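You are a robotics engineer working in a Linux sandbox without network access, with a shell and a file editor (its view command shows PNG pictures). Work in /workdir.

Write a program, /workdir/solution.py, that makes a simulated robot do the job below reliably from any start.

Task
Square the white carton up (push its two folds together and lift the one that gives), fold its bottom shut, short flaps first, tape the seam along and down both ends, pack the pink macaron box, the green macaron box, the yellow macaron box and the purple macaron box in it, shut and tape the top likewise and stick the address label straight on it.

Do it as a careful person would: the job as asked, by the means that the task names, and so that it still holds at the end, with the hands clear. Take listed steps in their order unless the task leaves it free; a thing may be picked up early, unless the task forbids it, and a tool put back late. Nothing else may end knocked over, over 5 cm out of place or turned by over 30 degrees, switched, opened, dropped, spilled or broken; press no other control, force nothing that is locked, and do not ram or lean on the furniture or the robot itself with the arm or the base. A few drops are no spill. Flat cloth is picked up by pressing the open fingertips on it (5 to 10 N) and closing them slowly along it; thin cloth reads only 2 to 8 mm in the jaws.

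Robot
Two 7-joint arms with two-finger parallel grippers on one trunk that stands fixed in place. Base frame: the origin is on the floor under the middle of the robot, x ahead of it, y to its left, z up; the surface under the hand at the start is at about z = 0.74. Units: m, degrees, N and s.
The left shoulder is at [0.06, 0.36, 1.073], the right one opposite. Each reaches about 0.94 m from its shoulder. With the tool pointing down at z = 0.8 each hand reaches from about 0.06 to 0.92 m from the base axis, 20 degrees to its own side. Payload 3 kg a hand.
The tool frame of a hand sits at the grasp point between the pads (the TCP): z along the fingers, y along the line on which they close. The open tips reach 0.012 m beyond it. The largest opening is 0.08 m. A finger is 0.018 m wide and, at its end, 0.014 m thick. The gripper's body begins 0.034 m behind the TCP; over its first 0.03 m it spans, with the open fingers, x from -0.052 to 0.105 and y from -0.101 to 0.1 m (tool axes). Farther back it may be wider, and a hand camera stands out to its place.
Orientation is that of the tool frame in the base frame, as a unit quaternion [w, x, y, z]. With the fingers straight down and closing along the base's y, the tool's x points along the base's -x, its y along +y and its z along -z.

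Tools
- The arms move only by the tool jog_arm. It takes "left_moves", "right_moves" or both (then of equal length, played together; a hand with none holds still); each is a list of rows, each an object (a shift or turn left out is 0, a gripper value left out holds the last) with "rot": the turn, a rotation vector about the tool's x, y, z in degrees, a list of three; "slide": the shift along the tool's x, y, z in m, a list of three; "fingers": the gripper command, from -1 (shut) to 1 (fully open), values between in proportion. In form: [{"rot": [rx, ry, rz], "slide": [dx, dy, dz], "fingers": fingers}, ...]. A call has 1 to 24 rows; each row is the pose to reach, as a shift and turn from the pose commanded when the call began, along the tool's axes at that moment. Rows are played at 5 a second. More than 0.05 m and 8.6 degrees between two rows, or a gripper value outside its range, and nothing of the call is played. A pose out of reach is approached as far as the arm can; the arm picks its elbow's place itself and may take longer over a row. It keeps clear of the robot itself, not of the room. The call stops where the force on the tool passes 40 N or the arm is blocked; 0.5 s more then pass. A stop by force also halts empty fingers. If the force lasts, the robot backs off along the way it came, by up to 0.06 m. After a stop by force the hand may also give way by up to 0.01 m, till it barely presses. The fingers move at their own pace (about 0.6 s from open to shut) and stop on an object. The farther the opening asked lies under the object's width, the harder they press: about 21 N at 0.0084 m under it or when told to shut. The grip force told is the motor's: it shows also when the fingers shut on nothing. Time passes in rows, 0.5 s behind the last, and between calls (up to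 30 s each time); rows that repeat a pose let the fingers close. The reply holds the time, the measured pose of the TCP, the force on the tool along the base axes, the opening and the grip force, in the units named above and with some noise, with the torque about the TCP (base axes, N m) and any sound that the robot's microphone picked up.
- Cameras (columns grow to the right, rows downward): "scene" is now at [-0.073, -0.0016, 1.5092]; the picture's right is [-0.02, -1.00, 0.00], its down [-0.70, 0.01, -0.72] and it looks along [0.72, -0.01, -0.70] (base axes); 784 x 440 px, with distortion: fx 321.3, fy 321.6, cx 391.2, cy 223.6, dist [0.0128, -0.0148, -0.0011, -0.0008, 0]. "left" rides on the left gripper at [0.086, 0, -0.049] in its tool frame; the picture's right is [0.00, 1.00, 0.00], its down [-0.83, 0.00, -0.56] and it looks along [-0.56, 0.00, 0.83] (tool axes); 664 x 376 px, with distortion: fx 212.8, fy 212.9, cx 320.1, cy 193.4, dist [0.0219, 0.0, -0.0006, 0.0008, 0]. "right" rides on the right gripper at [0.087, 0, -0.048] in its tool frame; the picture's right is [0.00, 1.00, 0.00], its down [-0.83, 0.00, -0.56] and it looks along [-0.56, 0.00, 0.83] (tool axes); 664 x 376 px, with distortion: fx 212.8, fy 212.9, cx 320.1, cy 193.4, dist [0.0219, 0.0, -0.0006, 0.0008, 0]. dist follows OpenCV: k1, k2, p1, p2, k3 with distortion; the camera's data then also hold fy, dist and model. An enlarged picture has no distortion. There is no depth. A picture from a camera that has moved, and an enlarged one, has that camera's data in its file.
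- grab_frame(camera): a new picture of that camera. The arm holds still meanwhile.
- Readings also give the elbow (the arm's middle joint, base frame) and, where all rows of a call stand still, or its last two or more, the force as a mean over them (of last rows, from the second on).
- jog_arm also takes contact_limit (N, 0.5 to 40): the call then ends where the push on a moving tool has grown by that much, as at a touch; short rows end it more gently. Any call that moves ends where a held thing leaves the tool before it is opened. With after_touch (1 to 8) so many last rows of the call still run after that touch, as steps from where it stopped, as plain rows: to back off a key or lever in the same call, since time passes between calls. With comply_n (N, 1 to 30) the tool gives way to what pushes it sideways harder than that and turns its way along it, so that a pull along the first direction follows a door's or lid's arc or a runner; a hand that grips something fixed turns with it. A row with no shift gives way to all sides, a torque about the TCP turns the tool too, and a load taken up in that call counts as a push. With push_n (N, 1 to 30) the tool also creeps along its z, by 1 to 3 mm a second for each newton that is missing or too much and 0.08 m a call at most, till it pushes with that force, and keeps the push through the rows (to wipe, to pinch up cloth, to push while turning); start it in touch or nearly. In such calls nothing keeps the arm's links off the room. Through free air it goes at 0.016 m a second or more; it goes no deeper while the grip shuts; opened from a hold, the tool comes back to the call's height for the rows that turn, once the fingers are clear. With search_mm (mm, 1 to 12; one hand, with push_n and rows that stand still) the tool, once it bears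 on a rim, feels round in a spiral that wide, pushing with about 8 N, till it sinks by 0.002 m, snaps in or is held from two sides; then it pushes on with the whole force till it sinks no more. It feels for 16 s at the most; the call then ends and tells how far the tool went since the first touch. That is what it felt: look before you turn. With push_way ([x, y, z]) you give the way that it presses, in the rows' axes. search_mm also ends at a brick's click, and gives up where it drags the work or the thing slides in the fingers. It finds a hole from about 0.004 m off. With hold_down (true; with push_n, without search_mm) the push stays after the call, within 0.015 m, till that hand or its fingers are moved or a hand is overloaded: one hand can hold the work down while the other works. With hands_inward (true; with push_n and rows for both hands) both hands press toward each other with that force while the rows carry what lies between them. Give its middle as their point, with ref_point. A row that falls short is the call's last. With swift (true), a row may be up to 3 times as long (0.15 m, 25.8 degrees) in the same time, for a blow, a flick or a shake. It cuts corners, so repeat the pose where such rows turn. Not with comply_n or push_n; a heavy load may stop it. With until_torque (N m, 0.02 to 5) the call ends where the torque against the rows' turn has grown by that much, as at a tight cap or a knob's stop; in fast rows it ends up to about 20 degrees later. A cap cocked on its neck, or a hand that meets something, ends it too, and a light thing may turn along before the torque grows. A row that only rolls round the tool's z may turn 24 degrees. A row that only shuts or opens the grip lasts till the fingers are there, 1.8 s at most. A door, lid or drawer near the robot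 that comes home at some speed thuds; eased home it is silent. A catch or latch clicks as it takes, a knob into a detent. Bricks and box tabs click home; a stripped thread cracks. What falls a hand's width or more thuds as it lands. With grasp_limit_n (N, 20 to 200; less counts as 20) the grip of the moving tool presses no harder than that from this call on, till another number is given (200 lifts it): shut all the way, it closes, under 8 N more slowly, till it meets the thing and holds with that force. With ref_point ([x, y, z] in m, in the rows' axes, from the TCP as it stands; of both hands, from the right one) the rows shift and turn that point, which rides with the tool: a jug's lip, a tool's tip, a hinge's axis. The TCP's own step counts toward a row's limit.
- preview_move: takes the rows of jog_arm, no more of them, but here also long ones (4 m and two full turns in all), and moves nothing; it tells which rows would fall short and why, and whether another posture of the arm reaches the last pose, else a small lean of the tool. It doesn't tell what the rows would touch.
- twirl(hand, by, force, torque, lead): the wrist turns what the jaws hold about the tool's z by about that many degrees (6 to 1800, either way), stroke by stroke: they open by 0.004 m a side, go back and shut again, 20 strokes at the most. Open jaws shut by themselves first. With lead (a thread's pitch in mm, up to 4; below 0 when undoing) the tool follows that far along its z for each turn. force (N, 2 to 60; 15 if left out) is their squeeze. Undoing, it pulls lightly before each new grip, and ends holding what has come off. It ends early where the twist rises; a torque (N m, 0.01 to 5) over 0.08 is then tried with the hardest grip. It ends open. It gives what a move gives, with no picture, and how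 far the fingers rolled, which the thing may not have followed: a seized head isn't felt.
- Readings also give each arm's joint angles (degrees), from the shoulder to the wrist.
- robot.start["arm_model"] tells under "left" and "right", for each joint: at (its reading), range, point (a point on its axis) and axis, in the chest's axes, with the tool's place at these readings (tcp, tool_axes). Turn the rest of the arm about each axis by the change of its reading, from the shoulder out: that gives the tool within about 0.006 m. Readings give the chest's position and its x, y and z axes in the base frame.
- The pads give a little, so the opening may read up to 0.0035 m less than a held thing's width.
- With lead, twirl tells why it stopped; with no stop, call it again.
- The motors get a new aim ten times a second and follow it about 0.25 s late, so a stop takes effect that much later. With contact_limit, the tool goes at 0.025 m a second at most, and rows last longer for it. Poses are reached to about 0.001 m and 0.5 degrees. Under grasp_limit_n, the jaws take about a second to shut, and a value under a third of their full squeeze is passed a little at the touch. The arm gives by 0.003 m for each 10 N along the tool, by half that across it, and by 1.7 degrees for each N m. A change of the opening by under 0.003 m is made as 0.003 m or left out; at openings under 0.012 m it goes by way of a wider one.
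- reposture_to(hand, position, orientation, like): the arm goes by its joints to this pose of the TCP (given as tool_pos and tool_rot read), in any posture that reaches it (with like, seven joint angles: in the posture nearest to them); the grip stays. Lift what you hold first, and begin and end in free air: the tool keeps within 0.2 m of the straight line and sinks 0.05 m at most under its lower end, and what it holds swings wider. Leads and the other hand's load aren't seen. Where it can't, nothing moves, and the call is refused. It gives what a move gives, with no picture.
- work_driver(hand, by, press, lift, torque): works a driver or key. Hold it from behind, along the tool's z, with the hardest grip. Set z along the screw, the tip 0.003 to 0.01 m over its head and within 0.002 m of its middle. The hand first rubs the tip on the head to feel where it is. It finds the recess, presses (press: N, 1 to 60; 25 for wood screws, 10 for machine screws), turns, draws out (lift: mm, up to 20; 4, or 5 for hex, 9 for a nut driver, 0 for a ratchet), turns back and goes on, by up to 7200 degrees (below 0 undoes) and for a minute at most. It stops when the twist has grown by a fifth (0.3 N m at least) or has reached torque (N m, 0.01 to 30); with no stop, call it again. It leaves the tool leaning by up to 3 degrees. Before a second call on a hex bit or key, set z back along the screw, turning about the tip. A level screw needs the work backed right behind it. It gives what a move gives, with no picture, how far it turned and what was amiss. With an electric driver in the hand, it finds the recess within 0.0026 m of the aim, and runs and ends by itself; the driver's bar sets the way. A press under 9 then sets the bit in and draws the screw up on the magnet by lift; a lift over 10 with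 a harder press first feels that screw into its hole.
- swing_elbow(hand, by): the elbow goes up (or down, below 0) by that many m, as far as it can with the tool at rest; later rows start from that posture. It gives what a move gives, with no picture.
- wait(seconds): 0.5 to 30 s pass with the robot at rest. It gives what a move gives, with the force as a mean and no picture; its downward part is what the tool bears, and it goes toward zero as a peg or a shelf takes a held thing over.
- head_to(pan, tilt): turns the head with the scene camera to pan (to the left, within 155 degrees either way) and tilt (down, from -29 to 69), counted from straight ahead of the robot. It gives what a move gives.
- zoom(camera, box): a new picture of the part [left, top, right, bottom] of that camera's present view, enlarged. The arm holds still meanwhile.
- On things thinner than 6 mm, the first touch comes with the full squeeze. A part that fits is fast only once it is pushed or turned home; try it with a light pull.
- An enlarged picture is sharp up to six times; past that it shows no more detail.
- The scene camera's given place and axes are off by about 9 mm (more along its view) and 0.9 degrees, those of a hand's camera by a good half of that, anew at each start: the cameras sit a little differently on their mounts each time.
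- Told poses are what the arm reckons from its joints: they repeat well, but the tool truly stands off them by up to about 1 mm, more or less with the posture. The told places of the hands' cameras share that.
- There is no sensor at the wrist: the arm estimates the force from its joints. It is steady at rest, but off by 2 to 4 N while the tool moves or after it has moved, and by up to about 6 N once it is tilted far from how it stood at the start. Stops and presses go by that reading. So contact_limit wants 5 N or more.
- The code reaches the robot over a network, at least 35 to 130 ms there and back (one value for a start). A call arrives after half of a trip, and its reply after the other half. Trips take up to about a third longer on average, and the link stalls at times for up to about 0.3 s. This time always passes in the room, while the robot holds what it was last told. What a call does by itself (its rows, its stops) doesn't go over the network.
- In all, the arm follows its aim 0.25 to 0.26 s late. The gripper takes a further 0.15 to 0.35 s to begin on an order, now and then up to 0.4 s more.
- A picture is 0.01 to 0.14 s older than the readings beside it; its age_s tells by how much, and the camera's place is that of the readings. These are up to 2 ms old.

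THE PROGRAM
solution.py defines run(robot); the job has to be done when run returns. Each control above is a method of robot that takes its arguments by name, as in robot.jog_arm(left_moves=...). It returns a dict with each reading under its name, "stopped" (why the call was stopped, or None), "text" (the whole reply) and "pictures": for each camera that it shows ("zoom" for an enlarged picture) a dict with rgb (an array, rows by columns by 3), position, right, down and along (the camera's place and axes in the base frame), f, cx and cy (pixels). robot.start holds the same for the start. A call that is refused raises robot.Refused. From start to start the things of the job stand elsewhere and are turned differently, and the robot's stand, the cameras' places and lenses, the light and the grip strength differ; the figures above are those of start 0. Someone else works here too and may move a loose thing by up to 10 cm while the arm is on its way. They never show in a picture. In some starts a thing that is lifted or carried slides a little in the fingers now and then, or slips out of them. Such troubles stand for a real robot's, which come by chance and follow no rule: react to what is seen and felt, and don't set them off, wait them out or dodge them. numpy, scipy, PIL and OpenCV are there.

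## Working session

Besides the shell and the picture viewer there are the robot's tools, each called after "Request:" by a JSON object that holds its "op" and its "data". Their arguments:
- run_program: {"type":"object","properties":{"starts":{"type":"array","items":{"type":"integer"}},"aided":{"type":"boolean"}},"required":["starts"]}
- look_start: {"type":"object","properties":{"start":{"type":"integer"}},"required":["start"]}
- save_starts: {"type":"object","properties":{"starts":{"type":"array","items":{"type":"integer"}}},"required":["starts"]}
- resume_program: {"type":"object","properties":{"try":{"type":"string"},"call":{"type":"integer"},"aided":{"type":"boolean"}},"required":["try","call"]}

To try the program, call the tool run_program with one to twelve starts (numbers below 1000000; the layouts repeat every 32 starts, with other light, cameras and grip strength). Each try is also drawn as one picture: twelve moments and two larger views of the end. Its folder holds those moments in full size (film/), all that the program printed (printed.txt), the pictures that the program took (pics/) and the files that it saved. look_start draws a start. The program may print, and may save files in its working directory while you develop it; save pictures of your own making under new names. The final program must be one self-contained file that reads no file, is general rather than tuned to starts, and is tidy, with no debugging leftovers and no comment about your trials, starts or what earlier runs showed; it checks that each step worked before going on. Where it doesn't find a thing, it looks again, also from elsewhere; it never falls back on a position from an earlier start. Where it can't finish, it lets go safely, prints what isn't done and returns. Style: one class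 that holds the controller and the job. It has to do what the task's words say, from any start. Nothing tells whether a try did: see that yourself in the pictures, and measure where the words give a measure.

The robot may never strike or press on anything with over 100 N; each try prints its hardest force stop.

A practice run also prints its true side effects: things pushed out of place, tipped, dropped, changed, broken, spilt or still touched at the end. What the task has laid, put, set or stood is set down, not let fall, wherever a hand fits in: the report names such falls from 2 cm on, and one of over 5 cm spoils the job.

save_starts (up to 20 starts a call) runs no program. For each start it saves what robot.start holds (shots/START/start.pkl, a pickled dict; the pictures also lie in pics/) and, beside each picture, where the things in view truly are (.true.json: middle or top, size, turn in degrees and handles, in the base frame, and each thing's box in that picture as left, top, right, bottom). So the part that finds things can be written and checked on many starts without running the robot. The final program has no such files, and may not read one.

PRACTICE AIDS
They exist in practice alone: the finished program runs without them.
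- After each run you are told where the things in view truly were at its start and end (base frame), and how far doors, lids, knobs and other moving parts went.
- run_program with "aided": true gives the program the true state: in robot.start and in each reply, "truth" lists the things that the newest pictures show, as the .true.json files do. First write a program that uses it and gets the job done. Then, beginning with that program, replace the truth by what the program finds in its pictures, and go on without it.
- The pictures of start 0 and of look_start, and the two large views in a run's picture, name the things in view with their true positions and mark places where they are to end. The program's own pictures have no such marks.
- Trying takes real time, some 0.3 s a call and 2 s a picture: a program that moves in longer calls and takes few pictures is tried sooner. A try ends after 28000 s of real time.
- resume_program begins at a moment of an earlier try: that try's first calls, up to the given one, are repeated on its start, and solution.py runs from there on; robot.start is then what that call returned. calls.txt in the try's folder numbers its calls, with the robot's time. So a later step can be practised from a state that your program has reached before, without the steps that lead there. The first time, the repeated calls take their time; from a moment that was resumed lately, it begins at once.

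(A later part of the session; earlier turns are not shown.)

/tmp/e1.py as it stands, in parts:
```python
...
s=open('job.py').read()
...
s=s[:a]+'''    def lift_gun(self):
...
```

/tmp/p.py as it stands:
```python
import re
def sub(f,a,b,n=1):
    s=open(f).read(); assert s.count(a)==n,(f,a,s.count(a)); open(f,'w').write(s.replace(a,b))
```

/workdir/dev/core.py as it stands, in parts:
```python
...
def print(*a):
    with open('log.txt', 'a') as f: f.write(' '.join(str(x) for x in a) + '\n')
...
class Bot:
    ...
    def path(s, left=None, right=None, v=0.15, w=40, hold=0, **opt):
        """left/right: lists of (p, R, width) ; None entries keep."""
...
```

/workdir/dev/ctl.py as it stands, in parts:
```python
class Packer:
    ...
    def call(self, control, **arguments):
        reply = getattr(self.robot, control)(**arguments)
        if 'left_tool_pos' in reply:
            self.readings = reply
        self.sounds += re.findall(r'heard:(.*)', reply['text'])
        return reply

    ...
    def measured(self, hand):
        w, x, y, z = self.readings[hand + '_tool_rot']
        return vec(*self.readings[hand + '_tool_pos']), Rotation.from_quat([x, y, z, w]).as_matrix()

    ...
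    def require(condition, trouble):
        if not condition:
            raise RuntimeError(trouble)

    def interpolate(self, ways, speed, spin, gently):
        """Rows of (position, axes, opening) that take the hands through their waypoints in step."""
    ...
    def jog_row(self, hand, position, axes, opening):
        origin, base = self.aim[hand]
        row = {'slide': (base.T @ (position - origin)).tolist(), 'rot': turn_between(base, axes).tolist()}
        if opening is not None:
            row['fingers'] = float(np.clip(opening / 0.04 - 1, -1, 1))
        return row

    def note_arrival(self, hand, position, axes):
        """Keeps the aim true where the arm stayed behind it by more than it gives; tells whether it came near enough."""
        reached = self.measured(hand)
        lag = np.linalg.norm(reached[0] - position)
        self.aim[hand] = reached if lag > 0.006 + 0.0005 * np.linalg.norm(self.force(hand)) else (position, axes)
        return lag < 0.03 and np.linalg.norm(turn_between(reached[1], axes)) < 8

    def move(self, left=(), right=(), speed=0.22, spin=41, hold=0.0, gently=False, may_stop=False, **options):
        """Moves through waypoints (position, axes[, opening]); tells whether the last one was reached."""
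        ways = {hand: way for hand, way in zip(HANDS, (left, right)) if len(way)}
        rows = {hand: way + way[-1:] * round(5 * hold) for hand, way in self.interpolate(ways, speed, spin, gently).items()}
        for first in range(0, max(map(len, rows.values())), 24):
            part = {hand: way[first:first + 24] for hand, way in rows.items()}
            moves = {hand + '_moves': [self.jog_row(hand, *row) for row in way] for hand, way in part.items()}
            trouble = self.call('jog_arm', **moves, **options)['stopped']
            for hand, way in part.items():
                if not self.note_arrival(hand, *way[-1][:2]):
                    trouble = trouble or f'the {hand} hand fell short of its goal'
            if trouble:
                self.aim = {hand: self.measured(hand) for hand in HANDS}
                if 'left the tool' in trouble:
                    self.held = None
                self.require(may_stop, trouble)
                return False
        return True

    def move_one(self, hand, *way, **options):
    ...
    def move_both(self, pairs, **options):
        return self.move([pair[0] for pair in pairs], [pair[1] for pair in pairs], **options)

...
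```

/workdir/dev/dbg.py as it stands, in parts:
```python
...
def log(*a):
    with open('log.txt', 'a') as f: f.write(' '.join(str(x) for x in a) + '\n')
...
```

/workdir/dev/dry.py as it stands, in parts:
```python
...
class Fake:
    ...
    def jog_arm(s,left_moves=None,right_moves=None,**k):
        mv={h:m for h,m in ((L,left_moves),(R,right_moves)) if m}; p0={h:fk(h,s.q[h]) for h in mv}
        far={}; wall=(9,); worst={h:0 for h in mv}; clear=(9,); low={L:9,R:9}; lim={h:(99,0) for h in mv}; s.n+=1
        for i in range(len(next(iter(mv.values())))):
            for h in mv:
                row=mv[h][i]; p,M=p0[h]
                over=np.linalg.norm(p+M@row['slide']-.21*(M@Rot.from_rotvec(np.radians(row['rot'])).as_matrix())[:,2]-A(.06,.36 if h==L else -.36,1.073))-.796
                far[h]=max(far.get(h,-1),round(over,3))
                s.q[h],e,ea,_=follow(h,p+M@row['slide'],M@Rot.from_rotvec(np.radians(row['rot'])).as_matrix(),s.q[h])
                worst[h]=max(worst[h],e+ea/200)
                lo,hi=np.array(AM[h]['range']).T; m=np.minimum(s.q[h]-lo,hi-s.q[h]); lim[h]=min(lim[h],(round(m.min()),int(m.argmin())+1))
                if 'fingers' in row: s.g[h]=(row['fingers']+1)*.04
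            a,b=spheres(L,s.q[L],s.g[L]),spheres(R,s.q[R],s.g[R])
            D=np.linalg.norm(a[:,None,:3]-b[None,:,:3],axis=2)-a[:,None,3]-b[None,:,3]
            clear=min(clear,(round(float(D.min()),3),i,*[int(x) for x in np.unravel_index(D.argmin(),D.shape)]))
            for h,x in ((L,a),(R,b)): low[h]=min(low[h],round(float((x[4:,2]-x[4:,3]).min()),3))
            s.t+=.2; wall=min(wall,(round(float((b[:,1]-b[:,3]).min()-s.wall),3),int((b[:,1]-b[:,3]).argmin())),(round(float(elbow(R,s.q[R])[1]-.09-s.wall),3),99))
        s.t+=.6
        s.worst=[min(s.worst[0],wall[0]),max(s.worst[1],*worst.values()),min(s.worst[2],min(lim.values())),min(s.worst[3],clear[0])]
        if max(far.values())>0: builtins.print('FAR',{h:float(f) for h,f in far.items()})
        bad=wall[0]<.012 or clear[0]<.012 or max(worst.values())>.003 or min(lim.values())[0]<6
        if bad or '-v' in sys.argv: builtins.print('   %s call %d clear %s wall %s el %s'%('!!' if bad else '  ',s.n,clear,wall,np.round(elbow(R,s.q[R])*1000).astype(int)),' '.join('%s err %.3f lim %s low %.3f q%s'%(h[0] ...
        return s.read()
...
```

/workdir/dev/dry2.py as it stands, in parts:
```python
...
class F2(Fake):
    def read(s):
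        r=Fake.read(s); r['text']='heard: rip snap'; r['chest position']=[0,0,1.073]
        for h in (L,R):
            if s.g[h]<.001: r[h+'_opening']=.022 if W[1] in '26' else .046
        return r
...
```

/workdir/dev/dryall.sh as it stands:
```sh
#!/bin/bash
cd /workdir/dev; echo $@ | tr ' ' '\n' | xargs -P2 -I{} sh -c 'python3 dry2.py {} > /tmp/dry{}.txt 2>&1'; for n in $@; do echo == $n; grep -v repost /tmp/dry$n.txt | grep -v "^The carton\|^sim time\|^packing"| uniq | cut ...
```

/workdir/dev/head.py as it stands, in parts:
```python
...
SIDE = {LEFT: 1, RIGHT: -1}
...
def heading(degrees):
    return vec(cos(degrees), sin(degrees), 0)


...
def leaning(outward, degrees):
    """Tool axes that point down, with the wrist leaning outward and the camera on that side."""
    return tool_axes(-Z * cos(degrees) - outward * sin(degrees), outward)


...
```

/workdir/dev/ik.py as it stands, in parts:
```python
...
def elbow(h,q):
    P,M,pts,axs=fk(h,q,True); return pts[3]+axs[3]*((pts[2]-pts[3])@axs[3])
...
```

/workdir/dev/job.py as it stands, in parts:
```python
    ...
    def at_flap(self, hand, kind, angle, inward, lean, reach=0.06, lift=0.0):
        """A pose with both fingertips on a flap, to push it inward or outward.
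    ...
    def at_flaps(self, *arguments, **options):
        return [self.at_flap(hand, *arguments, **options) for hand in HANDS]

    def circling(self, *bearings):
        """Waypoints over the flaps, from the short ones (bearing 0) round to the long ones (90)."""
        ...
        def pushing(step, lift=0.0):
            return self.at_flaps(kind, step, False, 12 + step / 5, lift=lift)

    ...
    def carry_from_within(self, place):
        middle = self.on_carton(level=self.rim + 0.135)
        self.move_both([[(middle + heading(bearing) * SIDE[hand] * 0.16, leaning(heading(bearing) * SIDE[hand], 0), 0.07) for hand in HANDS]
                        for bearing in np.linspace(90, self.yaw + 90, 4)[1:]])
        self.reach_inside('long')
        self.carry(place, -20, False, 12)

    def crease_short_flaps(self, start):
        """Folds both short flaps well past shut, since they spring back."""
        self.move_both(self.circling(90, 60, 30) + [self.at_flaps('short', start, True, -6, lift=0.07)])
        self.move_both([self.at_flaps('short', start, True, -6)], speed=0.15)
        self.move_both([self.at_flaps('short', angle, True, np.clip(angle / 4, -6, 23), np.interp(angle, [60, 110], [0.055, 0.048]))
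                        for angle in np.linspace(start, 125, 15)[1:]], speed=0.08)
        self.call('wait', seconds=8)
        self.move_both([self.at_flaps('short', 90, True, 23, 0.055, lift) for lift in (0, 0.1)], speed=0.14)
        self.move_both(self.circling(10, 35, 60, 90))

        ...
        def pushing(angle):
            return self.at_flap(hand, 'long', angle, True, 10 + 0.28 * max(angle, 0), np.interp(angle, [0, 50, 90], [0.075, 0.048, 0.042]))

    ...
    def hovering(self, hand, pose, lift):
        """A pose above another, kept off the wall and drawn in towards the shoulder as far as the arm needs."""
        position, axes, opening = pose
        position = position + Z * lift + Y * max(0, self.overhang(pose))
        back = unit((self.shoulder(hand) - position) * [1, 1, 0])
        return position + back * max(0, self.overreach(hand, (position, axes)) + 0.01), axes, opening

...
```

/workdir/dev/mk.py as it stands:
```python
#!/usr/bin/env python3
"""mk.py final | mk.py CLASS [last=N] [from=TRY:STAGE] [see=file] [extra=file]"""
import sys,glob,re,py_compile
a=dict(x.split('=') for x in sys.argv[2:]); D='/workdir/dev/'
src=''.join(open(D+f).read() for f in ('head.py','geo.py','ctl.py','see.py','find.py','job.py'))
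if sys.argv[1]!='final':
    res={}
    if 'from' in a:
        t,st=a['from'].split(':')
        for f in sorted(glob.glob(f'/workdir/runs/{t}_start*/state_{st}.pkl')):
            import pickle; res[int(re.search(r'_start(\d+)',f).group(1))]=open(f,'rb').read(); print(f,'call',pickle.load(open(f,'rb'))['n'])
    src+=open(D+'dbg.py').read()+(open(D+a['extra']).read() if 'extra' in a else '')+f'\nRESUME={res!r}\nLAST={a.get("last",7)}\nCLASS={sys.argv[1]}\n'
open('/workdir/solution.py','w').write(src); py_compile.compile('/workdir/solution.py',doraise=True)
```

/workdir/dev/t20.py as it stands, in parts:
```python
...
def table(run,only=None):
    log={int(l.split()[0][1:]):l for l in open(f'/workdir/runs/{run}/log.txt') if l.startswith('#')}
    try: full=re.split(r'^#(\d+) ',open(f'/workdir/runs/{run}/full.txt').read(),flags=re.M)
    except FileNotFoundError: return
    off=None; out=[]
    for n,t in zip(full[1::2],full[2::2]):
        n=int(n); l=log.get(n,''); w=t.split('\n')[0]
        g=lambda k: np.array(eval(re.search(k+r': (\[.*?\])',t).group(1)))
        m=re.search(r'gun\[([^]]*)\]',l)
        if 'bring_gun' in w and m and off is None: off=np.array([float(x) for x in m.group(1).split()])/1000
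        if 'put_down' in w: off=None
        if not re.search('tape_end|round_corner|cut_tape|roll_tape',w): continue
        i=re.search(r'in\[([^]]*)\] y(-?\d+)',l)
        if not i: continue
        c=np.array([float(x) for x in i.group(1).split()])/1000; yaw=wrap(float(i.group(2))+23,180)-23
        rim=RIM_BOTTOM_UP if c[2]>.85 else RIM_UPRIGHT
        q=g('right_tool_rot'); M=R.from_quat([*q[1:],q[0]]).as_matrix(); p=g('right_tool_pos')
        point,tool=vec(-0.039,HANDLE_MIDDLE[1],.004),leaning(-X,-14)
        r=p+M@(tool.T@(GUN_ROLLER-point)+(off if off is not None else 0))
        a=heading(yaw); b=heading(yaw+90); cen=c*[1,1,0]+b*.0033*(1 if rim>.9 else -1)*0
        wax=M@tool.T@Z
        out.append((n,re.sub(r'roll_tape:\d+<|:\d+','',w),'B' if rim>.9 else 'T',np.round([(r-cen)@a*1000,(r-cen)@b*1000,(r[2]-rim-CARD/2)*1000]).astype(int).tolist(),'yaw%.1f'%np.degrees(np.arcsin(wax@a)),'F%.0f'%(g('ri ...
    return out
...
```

```bash
cd /workdir/dev; grep -n -A12 "def spread\b\|def crease_short" job_040.bak | grep -v '"""' | cut -c1-170; python3 - <<'E'
import sys; sys.path.insert(0,'/tmp')
from p import sub
sub('dry.py',"            for h,x in ((L,a),(R,b)): low[h]=","            E=D.copy(); E[:24,:24]=9; link=min(link,(round(float(E.min()),3),i,*[int(x) for x in np.unravel_index(E.argmin(),E.shape)]))\n            for h,x in ((L,a),(R,b)): low[h]=")
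sub('dry.py',"far={}; wall=(9,);","far={}; link=(9,); wall=(9,);")
sub('dry.py',"        if max(far.values())>0:","        if link[0]<float(os.environ.get('LINK',.055)): builtins.print('LINK',link,np.round(elbow(R,s.q[R])*1000))\n        if max(far.values())>0:")
E
LINK=.075 ./dryall.sh 0 2 29 16 | cut -c1-160;  grep -h LINK /tmp/dry{0,2,29,16}.txt | cut -c1-150
```

```text
185:    def spread(self, kind, angle, seconds=0):
187-        self.move_both([self.at_flaps(kind, step, False, 5) for step in np.linspace(-35, angle, 5)], speed=0.09, hold=seconds)
188-        back = [self.at_flaps(kind, step, False, 5) for step in np.linspace(angle + 15, -35, 3)]
189-        self.move_both(back + [self.at_flaps(kind, -35, False, 5, lift=0.07)], speed=0.14)
190-
191-    def carry(self, place, *grip):
193-        start, start_yaw, way = self.centre, self.yaw, []
194-        for part in np.arange(1, 7) / 6:
195-            self.centre, self.yaw = start + (place - start) * part, start_yaw + (WORK_YAW - start_yaw) * part
196-            way.append(self.at_flaps('long', *grip))
197-        self.move_both(way, speed=0.08, spin=25)
--
206:    def crease_short_flaps(self, start):
208-        self.move_both(self.circling(90, 60, 30) + [self.at_flaps('short', start, True, 5, lift=0.07)])
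209-        self.move_both([self.at_flaps('short', start, True, 5)], speed=0.15)
210-        self.move_both([self.at_flaps('short', angle, True, np.clip(angle / 4, 5, 23), np.interp(angle, [60, 110], [0.055, 0.048]))
211-                        for angle in np.linspace(start, 125, 15)[1:]], speed=0.08)
212-        self.call('wait', seconds=8)
213-        self.move_both([self.at_flaps('short', 90, True, 23, 0.055, lift) for lift in (0, 0.1)], speed=0.14)
214-        self.move_both(self.circling(10, 35, 60, 90))
215-
216-    def shut_long_flap(self, hand):
217-        def pushing(angle):
218-            return self.at_flap(hand, 'long', angle, True, 10 + 0.28 * max(angle, 0), np.interp(angle, [0, 50, 90], [0.075, 0.048, 0.042]))
== 0
1 crease_short_flaps:951<fold_bottom:993 LINK (0.045, 13, 23, 28) [ 281. -231. 1275.]
1 crease_short_flaps:952<fold_bottom:993 LINK (0.049, 0, 23, 28) [ 286. -226. 1266.]
1 crease_short_flaps:953<fold_bottom:993 LINK (0.046, 3, 20, 27) [ 316. -229. 1227.]
1 crease_short_flaps:956<fold_bottom:993 LINK (0.055, 4, 23, 28) [ 300. -238. 1258.]
1 crease_short_flaps:957<fold_bottom:993 LINK (0.066, 0, 23, 28) [ 127. -332. 1391.]
1 shut_long_flap:964<shut_long_flaps:981 LINK (0.056, 8, 24, 26) [ 199. -296. 1362.]
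== 2
1 crease_short_flaps:953<fold_bottom:993 LINK (0.064, 4, 20, 26) [ 278. -239. 1284.]
1 shut_long_flap:964<shut_long_flaps:981 LINK (0.055, 10, 24, 26) [ 154. -291. 1378.]
1 shut_long_flap:965<shut_long_flaps:981 LINK (0.055, 0, 24, 26) [ 156. -290. 1377.]
1 shut_long_flaps:982<fold_bottom:994 LINK (0.058, 0, 24, 26) [ 156. -290. 1377.]
taping at [0.4984 0.04   0.    ]
2 roll_tape:1058<tape_top:1103 LINK (0.072, 8, 24, 1) [ 134. -319. 1388.]
== 29
drawn purple [-0.0593  0.0094  0.    ]
1 crease_short_flaps:951<fold_bottom:993 LINK (0.053, 13, 23, 28) [ 304. -242. 1255.]
1 crease_short_flaps:952<fold_bottom:993 LINK (0.057, 0, 23, 28) [ 306. -237. 1249.]
1 crease_short_flaps:953<fold_bottom:993 LINK (0.054, 3, 20, 27) [ 335. -247. 1208.]
1 crease_short_flaps:956<fold_bottom:993 LINK (0.061, 4, 23, 28) [ 323. -254. 1235.]
1 crease_short_flaps:957<fold_bottom:993 LINK (0.074, 0, 23, 28) [ 139. -334. 1389.]
== 16
drawn pink [-0.0075  0.0595  0.    ]
1 crease_short_flaps:951<fold_bottom:993 LINK (0.055, 13, 23, 28) [ 296. -223. 1252.]
1 crease_short_flaps:952<fold_bottom:993 LINK (0.06, 0, 23, 28) [ 299. -221. 1247.]
1 crease_short_flaps:953<fold_bottom:993 LINK (0.058, 4, 20, 27) [ 327. -224. 1203.]
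1 crease_short_flaps:956<fold_bottom:993 LINK (0.061, 4, 23, 28) [ 315. -228. 1228.]
1 crease_short_flaps:957<fold_bottom:993 LINK (0.074, 0, 23, 28) [ 138. -322. 1388.]
1 crease_short_flaps:951<fold_bottom:993 LINK (0.045, 13, 23, 28) [ 281. -231. 1275.]
1 crease_short_flaps:952<fold_bottom:993 LINK (0.049, 0, 23, 28) [ 286. -226. 1266.]
1 crease_short_flaps:953<fold_bottom:993 LINK (0.046, 3, 20, 27) [ 316. -229. 1227.]
1 crease_short_flaps:956<fold_bottom:993 LINK (0.055, 4, 23, 28) [ 300. -238. 1258.]
1 crease_short_flaps:957<fold_bottom:993 LINK (0.066, 0, 23, 28) [ 127. -332. 1391.]
1 shut_long_flap:964<shut_long_flaps:981 LINK (0.056, 8, 24, 26) [ 199. -296. 1362.]
1 shut_long_flap:965<shut_long_flaps:981 LINK (0.06, 0, 24, 26) [ 200. -296. 1361.]
1 shut_long_flaps:982<fold_bottom:994 LINK (0.062, 0, 24, 26) [ 200. -296. 1361.]
2 roll_tape:1058<tape_top:1103 LINK (0.073, 5, 24, 0) [ 148. -324. 1386.]
2 roll_tape:1058<tape_top:1103 LINK (0.074, 0, 24, 0) [ 106. -327. 1395.]
4 spread:931<spread_top:1217 LINK (0.052, 7, 21, 28) [ 312. -198. 1204.]
4 spread:931<spread_top:1217 LINK (0.052, 0, 21, 28) [ 312. -198. 1204.]
4 spread:932<spread_top:1217 LINK (0.065, 0, 21, 28) [ 303. -220. 1240.]
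5 crease_short_flaps:953<fold_top:997 LINK (0.036, 8, 21, 28) [ 322. -206. 1194.]
5 crease_short_flaps:956<fold_top:997 LINK (0.067, 4, 20, 28) [ 298. -219. 1247.]
5 shut_long_flap:963<shut_long_flaps:981 LINK (0.071, 5, 24, 13) [ 186. -288. 1366.]
5 shut_long_flap:964<shut_long_flaps:981 LINK (0.034, 8, 24, 26) [ 245. -282. 1331.]
5 shut_long_flap:965<shut_long_flaps:981 LINK (0.04, 0, 24, 26) [ 246. -282. 1330.]
5 shut_long_flaps:982<fold_top:998 LINK (0.042, 0, 24, 26) [ 246. -282. 1330.]
6 roll_tape:1058<tape_top:1103 LINK (0.071, 5, 24, 0) [ 204. -315. 1363.]
6 roll_tape:1058<tape_top:1103 LINK (0.072, 0, 24, 0) [ 172. -313. 1376.]
7 stick_label:1475<<module>:59 LINK (0.052, 8, 16, 26) [ 265. -259. 1306.]
7 stick_label:1476<<module>:59 LINK (0.04, 2, 16, 26) [ 273. -256. 1297.]
7 stick_label:1477<<module>:59 LINK (0.04, 0, 16, 26) [ 273. -256. 1297.]
7 stick_label:1478<<module>:59 LINK (0.041, 0, 16, 26) [ 273. -256. 1297.]
7 stick_label:1479<<module>:59 LINK (0.063, 0, 16, 26) [ 273. -256. 1297.]
1 crease_short_flaps:953<fold_bottom:993 LINK (0.064, 4, 20, 26) [ 278. -239. 1284.]
1 shut_long_flap:964<shut_long_flaps:981 LINK (0.055, 10, 24, 26) [ 154. -291. 1378.]
1 shut_long_flap:965<shut_long_flaps:981 LINK (0.055, 0, 24, 26) [ 156. -290. 1377.]
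1 shut_long_flaps:982<fold_bottom:994 LINK (0.058, 0, 24, 26) [ 156. -290. 1377.]
2 roll_tape:1058<tape_top:1103 LINK (0.072, 8, 24, 1) [ 134. -319. 1388.]
2 roll_tape:1058<tape_top:1103 LINK (0.068, 5, 24, 0) [  93. -323. 1396.]
2 roll_tape:1058<tape_top:1103 LINK (0.071, 0, 24, 0) [  52. -330. 1398.]
5 crease_short_flaps:953<fold_top:997 LINK (0.062, 11, 20, 26) [ 286. -224. 1266.]
5 shut_long_flap:964<shut_long_flaps:981 LINK (0.041, 9, 24, 26) [ 208. -275. 1351.]
5 shut_long_flap:965<shut_long_flaps:981 LINK (0.044, 0, 24, 26) [ 210. -274. 1350.]
5 shut_long_flaps:982<fold_top:998 LINK (0.043, 0, 24, 26) [ 210. -274. 1350.]
5 shut_long_flap:964<shut_long_flaps:983 LINK (0.071, 7, 24, 26) [ 210. -274. 1350.]
6 roll_tape:1058<tape_top:1103 LINK (0.066, 8, 24, 1) [ 185. -308. 1370.]
6 roll_tape:1058<tape_top:1103 LINK (0.064, 2, 24, 0) [ 152. -307. 1382.]
6 roll_tape:1058<tape_top:1103 LINK (0.07, 0, 24, 0) [ 118. -306. 1390.]
7 stick_label:1475<<module>:59 LINK (0.053, 9, 16, 26) [ 213. -236. 1334.]
7 stick_label:1476<<module>:59 LINK (0.041, 2, 16, 26) [ 223. -231. 1325.]
7 stick_label:1477<<module>:59 LINK (0.041, 0, 16, 26) [ 223. -231. 1325.]
7 stick_label:1478<<module>:59 LINK (0.042, 0, 16, 26) [ 223. -231. 1325.]
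7 stick_label:1479<<module>:59 LINK (0.063, 0, 16, 26) [ 223. -231. 1325.]
1 crease_short_flaps:951<fold_bottom:993 LINK (0.053, 13, 23, 28) [ 304. -242. 1255.]
1 crease_short_flaps:952<fold_bottom:993 LINK (0.057, 0, 23, 28) [ 306. -237. 1249.]
1 crease_short_flaps:953<fold_bottom:993 LINK (0.054, 3, 20, 27) [ 335. -247. 1208.]
1 crease_short_flaps:956<fold_bottom:993 LINK (0.061, 4, 23, 28) [ 323. -254. 1235.]
1 crease_short_flaps:957<fold_bottom:993 LINK (0.074, 0, 23, 28) [ 139. -334. 1389.]
1 shut_long_flap:963<shut_long_flaps:981 LINK (0.059, 5, 24, 13) [ 169. -314. 1377.]
1 shut_long_flap:964<shut_long_flaps:981 LINK (0.043, 8, 24, 26) [ 213. -300. 1356.]
1 shut_long_flap:965<shut_long_flaps:981 LINK (0.044, 0, 24, 26) [ 214. -300. 1355.]
1 shut_long_flaps:982<fold_bottom:994 LINK (0.049, 0, 24, 26) [ 214. -300. 1355.]
4 spread:931<spread_top:1217 LINK (0.066, 7, 21, 28) [ 331. -218. 1186.]
4 spread:931<spread_top:1217 LINK (0.066, 0, 21, 28) [ 331. -218. 1186.]
5 crease_short_flaps:953<fold_top:997 LINK (0.055, 10, 21, 27) [ 347. -245. 1178.]
5 shut_long_flap:963<shut_long_flaps:981 LINK (0.066, 5, 24, 13) [ 204. -303. 1361.]
5 shut_long_flap:964<shut_long_flaps:981 LINK (0.042, 8, 24, 26) [ 272. -323. 1319.]
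5 shut_long_flap:965<shut_long_flaps:981 LINK (0.043, 0, 24, 26) [ 273. -323. 1317.]
5 shut_long_flaps:982<fold_top:998 LINK (0.046, 0, 24, 26) [ 273. -323. 1317.]
7 stick_label:1475<<module>:59 LINK (0.052, 8, 16, 26) [ 278. -264. 1297.]
7 stick_label:1476<<module>:59 LINK (0.041, 2, 16, 26) [ 286. -262. 1288.]
7 stick_label:1477<<module>:59 LINK (0.041, 0, 16, 26) [ 286. -262. 1288.]
7 stick_label:1478<<module>:59 LINK (0.041, 0, 16, 26) [ 286. -262. 1288.]
7 stick_label:1479<<module>:59 LINK (0.064, 0, 16, 26) [ 286. -262. 1288.]
1 crease_short_flaps:951<fold_bottom:993 LINK (0.055, 13, 23, 28) [ 296. -223. 1252.]
1 crease_short_flaps:952<fold_bottom:993 LINK (0.06, 0, 23, 28) [ 299. -221. 1247.]
1 crease_short_flaps:953<fold_bottom:993 LINK (0.058, 4, 20, 27) [ 327. -224. 1203.]
1 crease_short_flaps:956<fold_bottom:993 LINK (0.061, 4, 23, 28) [ 315. -228. 1228.]
1 crease_short_flaps:957<fold_bottom:993 LINK (0.074, 0, 23, 28) [ 138. -322. 1388.]
1 shut_long_flap:963<shut_long_flaps:981 LINK (0.07, 5, 24, 13) [ 169. -306. 1376.]
1 shut_long_flap:964<shut_long_flaps:981 LINK (0.057, 8, 24, 26) [ 216. -299. 1353.]
1 shut_long_flap:965<shut_long_flaps:981 LINK (0.058, 0, 24, 26) [ 218. -299. 1352.]
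1 shut_long_flaps:982<fold_bottom:994 LINK (0.063, 0, 24, 26) [ 218. -299. 1352.]
2 roll_tape:1058<tape_top:1103 LINK (0.072, 4, 24, 1) [ 158. -314. 1381.]
2 roll_tape:1058<tape_top:1103 LINK (0.073, 0, 24, 0) [ 120. -317. 1391.]
4 spread:931<spread_top:1217 LINK (0.064, 7, 21, 28) [ 314. -187. 1183.]
4 spread:931<spread_top:1217 LINK (0.064, 0, 21, 28) [ 314. -187. 1183.]
5 crease_short_flaps:953<fold_top:997 LINK (0.056, 9, 21, 27) [ 334. -213. 1172.]
5 shut_long_flap:963<shut_long_flaps:981 LINK (0.066, 5, 24, 13) [ 202. -292. 1359.]
5 shut_long_flap:964<shut_long_flaps:981 LINK (0.046, 8, 24, 26) [ 277. -314. 1313.]
5 shut_long_flap:965<shut_long_flaps:981 LINK (0.049, 0, 24, 26) [ 278. -314. 1311.]
5 shut_long_flaps:982<fold_top:998 LINK (0.053, 0, 24, 26) [ 278. -314. 1311.]
6 roll_tape:1058<tape_top:1103 LINK (0.073, 8, 24, 1) [ 242. -305. 1339.]
6 roll_tape:1058<tape_top:1103 LINK (0.069, 5, 24, 0) [ 211. -303. 1357.]
6 roll_tape:1058<tape_top:1103 LINK (0.071, 0, 24, 0) [ 181. -302. 1371.]
7 stick_label:1475<<module>:59 LINK (0.053, 9, 16, 26) [ 269. -244. 1295.]
7 stick_label:1476<<module>:59 LINK (0.041, 2, 16, 26) [ 277. -242. 1286.]
7 stick_label:1477<<module>:59 LINK (0.041, 0, 16, 26) [ 277. -242. 1286.]
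7 stick_label:1478<<module>:59 LINK (0.041, 0, 16, 26) [ 277. -242. 1286.]
7 stick_label:1479<<module>:59 LINK (0.064, 0, 16, 26) [ 277. -242. 1286.]
```

```bash
cd /workdir/dev; grep -rh "short by" ../runs/*/full.txt | sed 's/[0-9.]\+/N/g' | cut -c1-260 | sort | uniq -c | sort -rn | head; python3 - <<'E'
import sys; sys.path.insert(0,'/tmp')
from p import sub
sub('ctl.py','''    def move(self, left=(), right=(), speed''','''    def rows_played(self, reply, part):
        """A row that an arm cannot quite reach may end a call early."""
        counts = [max(map(len, part.values())), *map(int, re.findall(r'row (\\d+):[^)]*?short by', reply['text']))]
        return min(counts, key=lambda count: sum(np.linalg.norm(self.measured(hand)[0] - way[count - 1][0]) for hand, way in part.items()))

    def move(self, left=(), right=(), speed''')
sub('ctl.py','''        for first in range(0, max(map(len, rows.values())), 24):
            part = {hand: way[first:first + 24] for hand, way in rows.items()}
            moves = {hand + '_moves': [self.jog_row(hand, *row) for row in way] for hand, way in part.items()}
            trouble = self.call('jog_arm', **moves, **options)['stopped']
            for hand, way in part.items():
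                if not self.note_arrival(hand, *way[-1][:2]):
''','''        while any(rows.values()):
            part = {hand: way[:24] for hand, way in rows.items()}
            moves = {hand + '_moves': [self.jog_row(hand, *row) for row in way] for hand, way in part.items()}
            reply = self.call('jog_arm', **moves, **options)
            trouble, played = reply['stopped'], self.rows_played(reply, part)
            for hand, way in part.items():
                if not self.note_arrival(hand, *way[played - 1][:2]):
''')
sub('ctl.py','''                self.require(may_stop, trouble)
                return False
''','''                self.require(may_stop, trouble)
                return False
            rows = self.interpolate({hand: way[played:] for hand, way in rows.items()}, speed, spin, False)
''')
sub('job.py','''        self.move_both(self.circling(90, 60, 30) + [self.at_flaps('short', start, True, -6, lift=0.07)])
        self.move_both([self.at_flaps('short', start, True, -6)], speed=0.15)
        self.move_both([self.at_flaps('short', angle, True, np.clip(angle / 4, -6, 23), np.interp(angle, [60, 110], [0.055, 0.048]))
                        for angle in np.linspace(start, 125, 15)[1:]], speed=0.08)
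        self.call('wait', seconds=8)
        self.move_both([self.at_flaps('short', 90, True, 23, 0.055, lift) for lift in (0, 0.1)], speed=0.14)
''','''        def pushing(angle, lift=0.0):
            return [self.at_flap(hand, 'short', angle, True, np.clip(angle / 4, least, 23), np.interp(angle, [60, 110], [0.055, 0.048]), lift)
                    for hand, least in zip(HANDS, (8, -6))]

        self.move_both(self.circling(90, 60, 30) + [pushing(start, 0.07)])
        self.move_both([pushing(start)], speed=0.15)
        self.move_both([*map(pushing, np.linspace(start, 125, 15)[1:])], speed=0.08)
        self.call('wait', seconds=8)
        self.move_both([self.at_flaps('short', 90, True, 23, 0.055, lift) for lift in (0, 0.1)], speed=0.14)
''')
sub('job.py','''        """Folds both short flaps well past shut, since they spring back."""''','''        """Folds both short flaps well past shut, since they spring back. The near hand leans away from the other arm."""''')
E
./mk.py Logged; LINK=.056 ./dryall.sh 0 2 20 29 >/dev/null;  for n in 0 2 20 29; do echo $n; grep -h "crease\|!!\|FAR\|spread\|Stopp" /tmp/dry$n.txt | cut -c1-250; done
```

```text
      9 right hand out of reach, approached as far as the arm can: row N (row N: the arm is stretched; short by N m and N degrees)
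      4 left hand out of reach, approached as far as the arm can: row N (row N: the arm would meet the other arm; short by N m and N degrees)
      2 right hand out of reach, approached as far as the arm can: row N (row N: joint N at its end (N is at the shoulder); short by N m and N degrees)
0
1 crease_short_flaps:964<fold_bottom:1003 LINK (0.046, 4, 20, 27) [ 316. -229. 1227.]
1 crease_short_flaps:966<fold_bottom:1003 LINK (0.055, 4, 23, 28) [ 300. -238. 1258.]
4 spread:938<spread_top:1227 LINK (0.052, 7, 21, 28) [ 312. -198. 1204.]
4 spread:938<spread_top:1227 LINK (0.052, 0, 21, 28) [ 312. -198. 1204.]
5 crease_short_flaps:964<fold_top:1007 LINK (0.039, 12, 21, 28) [ 322. -206. 1194.]
2
20
29
1 crease_short_flaps:964<fold_bottom:1003 LINK (0.054, 4, 20, 27) [ 335. -246. 1208.]
```

```bash
cd /workdir/dev; python3 - <<'E'
import sys; sys.path.insert(0,'/tmp')
from p import sub
sub('job.py','''            return [self.at_flap(hand, 'short', angle, True, np.clip(angle / 4, least, 23), np.interp(angle, [60, 110], [0.055, 0.048]), lift)
                    for hand, least in zip(HANDS, (8, -6))]
''','''            leans, reach = (np.clip(angle / 2 + 15, 5, 23), np.clip(angle / 4, -6, 23)), np.interp(angle, [60, 110], [0.055, 0.048])
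            return [self.at_flap(hand, 'short', angle, True, lean, reach, lift) for hand, lean in zip(HANDS, leans)]
''')
sub('job.py','''        self.move_both([[(middle + heading(bearing) * SIDE[hand] * 0.16, leaning(heading(bearing) * SIDE[hand], 0), 0.07) for hand in HANDS]
                        for bearing in np.linspace(90, self.yaw + 90, 4)[1:]])
''','''        self.move_both([[self.hovering(hand, (middle + heading(bearing) * SIDE[hand] * 0.16, leaning(heading(bearing) * SIDE[hand], 0), 0.07), 0)
                         for hand in HANDS] for bearing in np.linspace(90, self.yaw + 90, 4)[1:]])
''')
E
./mk.py Logged; LINK=.056 ./dryall.sh 0 2 20 29 >/dev/null;  for n in 0 2 20 29; do echo $n; grep -h "crease\|!!\|FAR\|spread\|Stopp" /tmp/dry$n.txt | cut -c1-250; done; grep -rl "meet the other arm" ../runs/*/full.txt; grep -rh -B32 "meet the other arm" ../runs/*/full.txt | grep "^#\|joint angles"
```

```text
0
1 crease_short_flaps:966<fold_bottom:1003 LINK (0.055, 4, 23, 28) [ 300. -238. 1258.]
4 spread:938<spread_top:1227 LINK (0.052, 7, 21, 28) [ 312. -198. 1204.]
4 spread:938<spread_top:1227 LINK (0.052, 0, 21, 28) [ 312. -198. 1204.]
2
20
29
../runs/033_start7/full.txt
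../runs/036_start14/full.txt
../runs/036_start39/full.txt
../runs/045_start32/full.txt
left_joint angles: [16.0, -8.3, 25.8, 127.9, 3.9, 59.5, 15.1]
right_joint angles: [17.0, 29.3, 4.5, 77.9, -2.2, 73.0, -133.7]
#56 reach_inside:836<carry_from_within:857
left_joint angles: [14.9, 2.9, 25.7, 119.9, -6.2, 45.4, 19.1]
left_joint angles: [18.9, -9.1, 19.0, 133.8, -0.1, 41.2, 13.0]
right_joint angles: [22.8, 18.3, 9.5, 94.4, 8.8, 75.2, -125.6]
#68 reach_inside:862<carry_from_within:882
left_joint angles: [18.8, -8.5, 19.1, 134.5, -0.4, 40.0, 13.3]
left_joint angles: [20.7, -7.7, 21.5, 127.6, 2.8, 59.6, 16.3]
right_joint angles: [11.7, 29.3, 11.4, 78.5, -5.9, 72.7, -131.8]
#78 reach_inside:861<carry_from_within:882
left_joint angles: [19.6, 3.6, 21.2, 118.9, -6.6, 45.8, 20.1]
left_joint angles: [24.3, 8.8, 18.3, 143.4, 0.0, 33.8, 28.5]
right_joint angles: [33.8, 58.5, -16.4, 61.8, 12.4, 56.6, 32.8]
#307 crease_short_flaps:953<fold_top:997
left_joint angles: [23.0, 8.6, 16.2, 133.5, -4.2, 37.6, 28.6]
```

```bash
cd /workdir/runs; grep -H "left the tool" 03[0-9]*/log.txt 04*/log.txt | sed 's/\/log.txt//; s/STOP stopped in//; s/: the held thing.*//; s/F\[[^]]*\]//g; s/T\[[^]]*\]//' | cut -c1-150; for r in $(ls | cut -d_ -f1 | sort -u | tail -14); do echo -n "$r:$(ls -d ${r}_* | wc -l) "; done
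```

```text
033_start0:#313 t585 bring_gun:941<tape_seam:1014 l  R[637 -253 923]  o0   row 8 (right hand)
036_start34:#105 t202 bring_gun:965<tape_seam:1061 R[622 -274 808]  o0  g28 gun[-11 0 34] t0  row 4 (right hand)
037_start0:#53 t70 <module>:74<_run_code:88 R[630 -249 908]  o0  g17 gun[79 -91 150] t11  row 8 (right hand)
037_start0:RES -0.05 g21 gun[0 1 2] t3 | g22 gun[-1  2  9] t11 | stopped in row 8 (right hand)
037_start0:#91 t118 <module>:74<_run_code:88 R[503 -352 895]  o0  g16 gun[-6 -33 124] t0  row 7 (right hand)
037_start0:RES -0.066 g21 gun[0 1 2] t2 | g20 gun[-1  1 11] t10 | stopped in row 7 (right hand)
037_start39:#94 t120 <module>:74<_run_code:88 R[586 -297 896]  o0  g18 gun[1 -30 128] t0  row 7 (right hand)
037_start39:RES -0.066 g23 gun[0 1 2] t3 | g23 gun[-2  0 12] t10 | stopped in row 7 (right hand)
038_start0:#101 t133 <module>:74<_run_code:88 R[666 -245 908]  o0  g16 gun[-3 -22 138] t0  row 3 (right hand)
038_start0:RES -0.036 -14 0.004 o22.0 g21 gun[1 1 0] t0 | stopped in row 3 (right hand)
039_start0:#129 t236 roll_tape:1030<round_corner:1085 l  R[755 -38 1125]  o0  g16 gun[-246 196 -69] t90 heard: snap, thud  row 7 (right hand)
039_start0:RuntimeError: stopped in row 7 (right hand)
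039_start14:#228 t423 take_box:1232<carry_box:1241 L[572 414 812]  o42  row 2 (left hand)
039_start34:#236 t436 take_box:1232<carry_box:1241 L[504 460 813]  o41  row 2 (left hand)
039_start34:#289 t521 lower_into_carton:1331<<lambda>:1344 R[572 -230 1009]  o34 heard: thud  row 6 (right hand)
039_start34:RuntimeError: stopped in row 6 (right hand)
039_start39:#384 t694 put_down:688<put_gun_back:1006 R[612 -297 818]  o0  g18 gun[-25 -30 39] t0  row 6 (right hand)
039_start39:RuntimeError: stopped in row 6 (right hand)
039_start45:#342 t648 lift_gun:980<bring_gun:990 R[695 -297 905]  o0  g13 gun[-64 -38 125] t0  row 7 (right hand)
043_start26:#239 t434 take_box:1290<carry_box:1299 L[637 485 813]  o37  row 2 (left hand)
043_start26:#289 t516 lower_into_carton:1386<<lambda>:1404 R[841 -444 1011]  o37 heard: thud  row 5 (right hand)
043_start26:#302 t533 lower_into_carton:1386<<lambda>:1404 R[840 -447 956]  o37  row 4 (right hand)
043_start26:#315 t551 lower_into_carton:1386<<lambda>:1404 R[834 -441 943]  o13  row 4 (right hand)
043_start49:#329 t628 lift_gun:1028<use_gun:1145 l  R[651 -235 993]  o0  heard: thud  row 13 (right hand)
045_start32:#244 t447 lower_into_carton:1395<<lambda>:1413 L[607 456 1010]  o36 heard: thud  row 5 (left hand)
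045_start34:#261 t510 take_box:1299<carry_box:1308 R[658 -454 813]  o41  row 2 (right hand)
045_start39:#283 t520 lower_into_carton:1395<<lambda>:1413 R[702 -524 823]  o0  row 1 (right hand)
030:1 031:1 032:1 033:6 034:1 035:1 036:8 037:3 038:2 039:8 040:9 041:10 043:8 045:10 
```

```bash
cd /workdir; cat dev/x7.py
```

```text
# injected drops: start -> list of (stage, function in the stack, nth matching jog call, share of its rows played first)
DROPS = {
 1: [('4', 'purple lower_into_carton', 2, .3), ('6', 'red use_gun', 3, .5)],
 3: [('4', 'purple lower_into_carton', 2, .5), ('6', 'red tape_top', 1, .5)],
 4: [('4', 'yellow lower_into_carton', 1, 1.), ('6', 'red put_down', 1, .5)],
 5: [('4', 'purple lower_into_carton', 2, .7), ('6', 'red tape_top', 3, .5)],
 6: [('4', 'purple lower_into_carton', 3, .5), ('6', 'red put_down', 2, .5)],
 9: [('4', 'green lower_into_carton', 2, .45), ('6', 'red round_corner', 1, .9)],
 10: [('4', 'purple lower_into_carton', 2, .4), ('6', 'red use_gun', 2, .9)],
 13: [('4', 'yellow lower_into_carton', 2, .4), ('6', 'red lay_strip', 1, .9)],
 15: [('4', 'pink lower_into_carton', 2, .6), ('6', 'red put_down', 1, .1)],
}
class Exp(Logged):
    def call(s, control, **k):
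        if control == 'jog_arm' and s.held:
            s.counts = getattr(s, 'counts', {}); hand = s.held['hand']; names = [f.function for f in inspect.stack(0)[1:14]]
            for d in DROPS.get(start_no() % 32, []):
                colour, f = d[1].split()
                if d[0] == s.stage and colour == s.held['colour'] and f in names and hand + '_moves' in k:
                    s.counts[d] = s.counts.get(d, 0) + 1
                    if s.counts[d] == d[2]:
                        rows = k[hand + '_moves']; rows = rows[:max(1, int(len(rows) * d[3]))]
                        log('INJECT', d); super().call('jog_arm', **{hand + '_moves': rows})
                        rep = super().call('jog_arm', **{hand + '_moves': [{'fingers': 1}] * 4})
                        return dict(rep, stopped='injected: the held thing left the tool')
        return super().call(control, **k)
```

```bash
cd /workdir/runs; python3 - <<'E'
import glob,re
import numpy as np
for f in sorted(glob.glob('03[6-9]_*/log.txt')+glob.glob('04[1-9]_*/log.txt')):
    L=open(f).read().split('\n'); out=[]; last=''; stage=''
    for i,l in enumerate(L):
        if l.startswith('=== stage'): stage=l.split()[2]
        if l.startswith('#'): last=l.split()[2].split(':')[0]+' '+l.split()[1]
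        m=re.match(r'  (sight (\w+) (.*?) (True|False)|carton (True|False)).*moved \[\s*(-?\d+)\s+(-?\d+)\]',l)
        if m:
            d=np.hypot(int(m[6]),int(m[7])); 
            if m[2] and m[3]=="['scene']" : continue
            if m[2]=='label' and m[4]=='False': continue
            if d>(25 if not m[2] else 12) or 'False' in m[1]: out.append('%s:%s %s %d@%s'%(stage,m[2] or 'carton',m[4] or m[5],d,last))
    if out: print(f[:-8],'; '.join(out))
E
```

```text
036_start0 2:carton False 0@hold_seam t190
041_start21 4:yellow False 0@take_box t619; 4:yellow False 0@take_box t636; 4:yellow False 0@take_box t660; 6:carton False 0@park t858; 6:carton False 0@park t967
041_start22 4:yellow True 16@take_box t447
041_start25 4:pink True 79@take_box t390
043_start27 4:pink True 81@take_box t388
```

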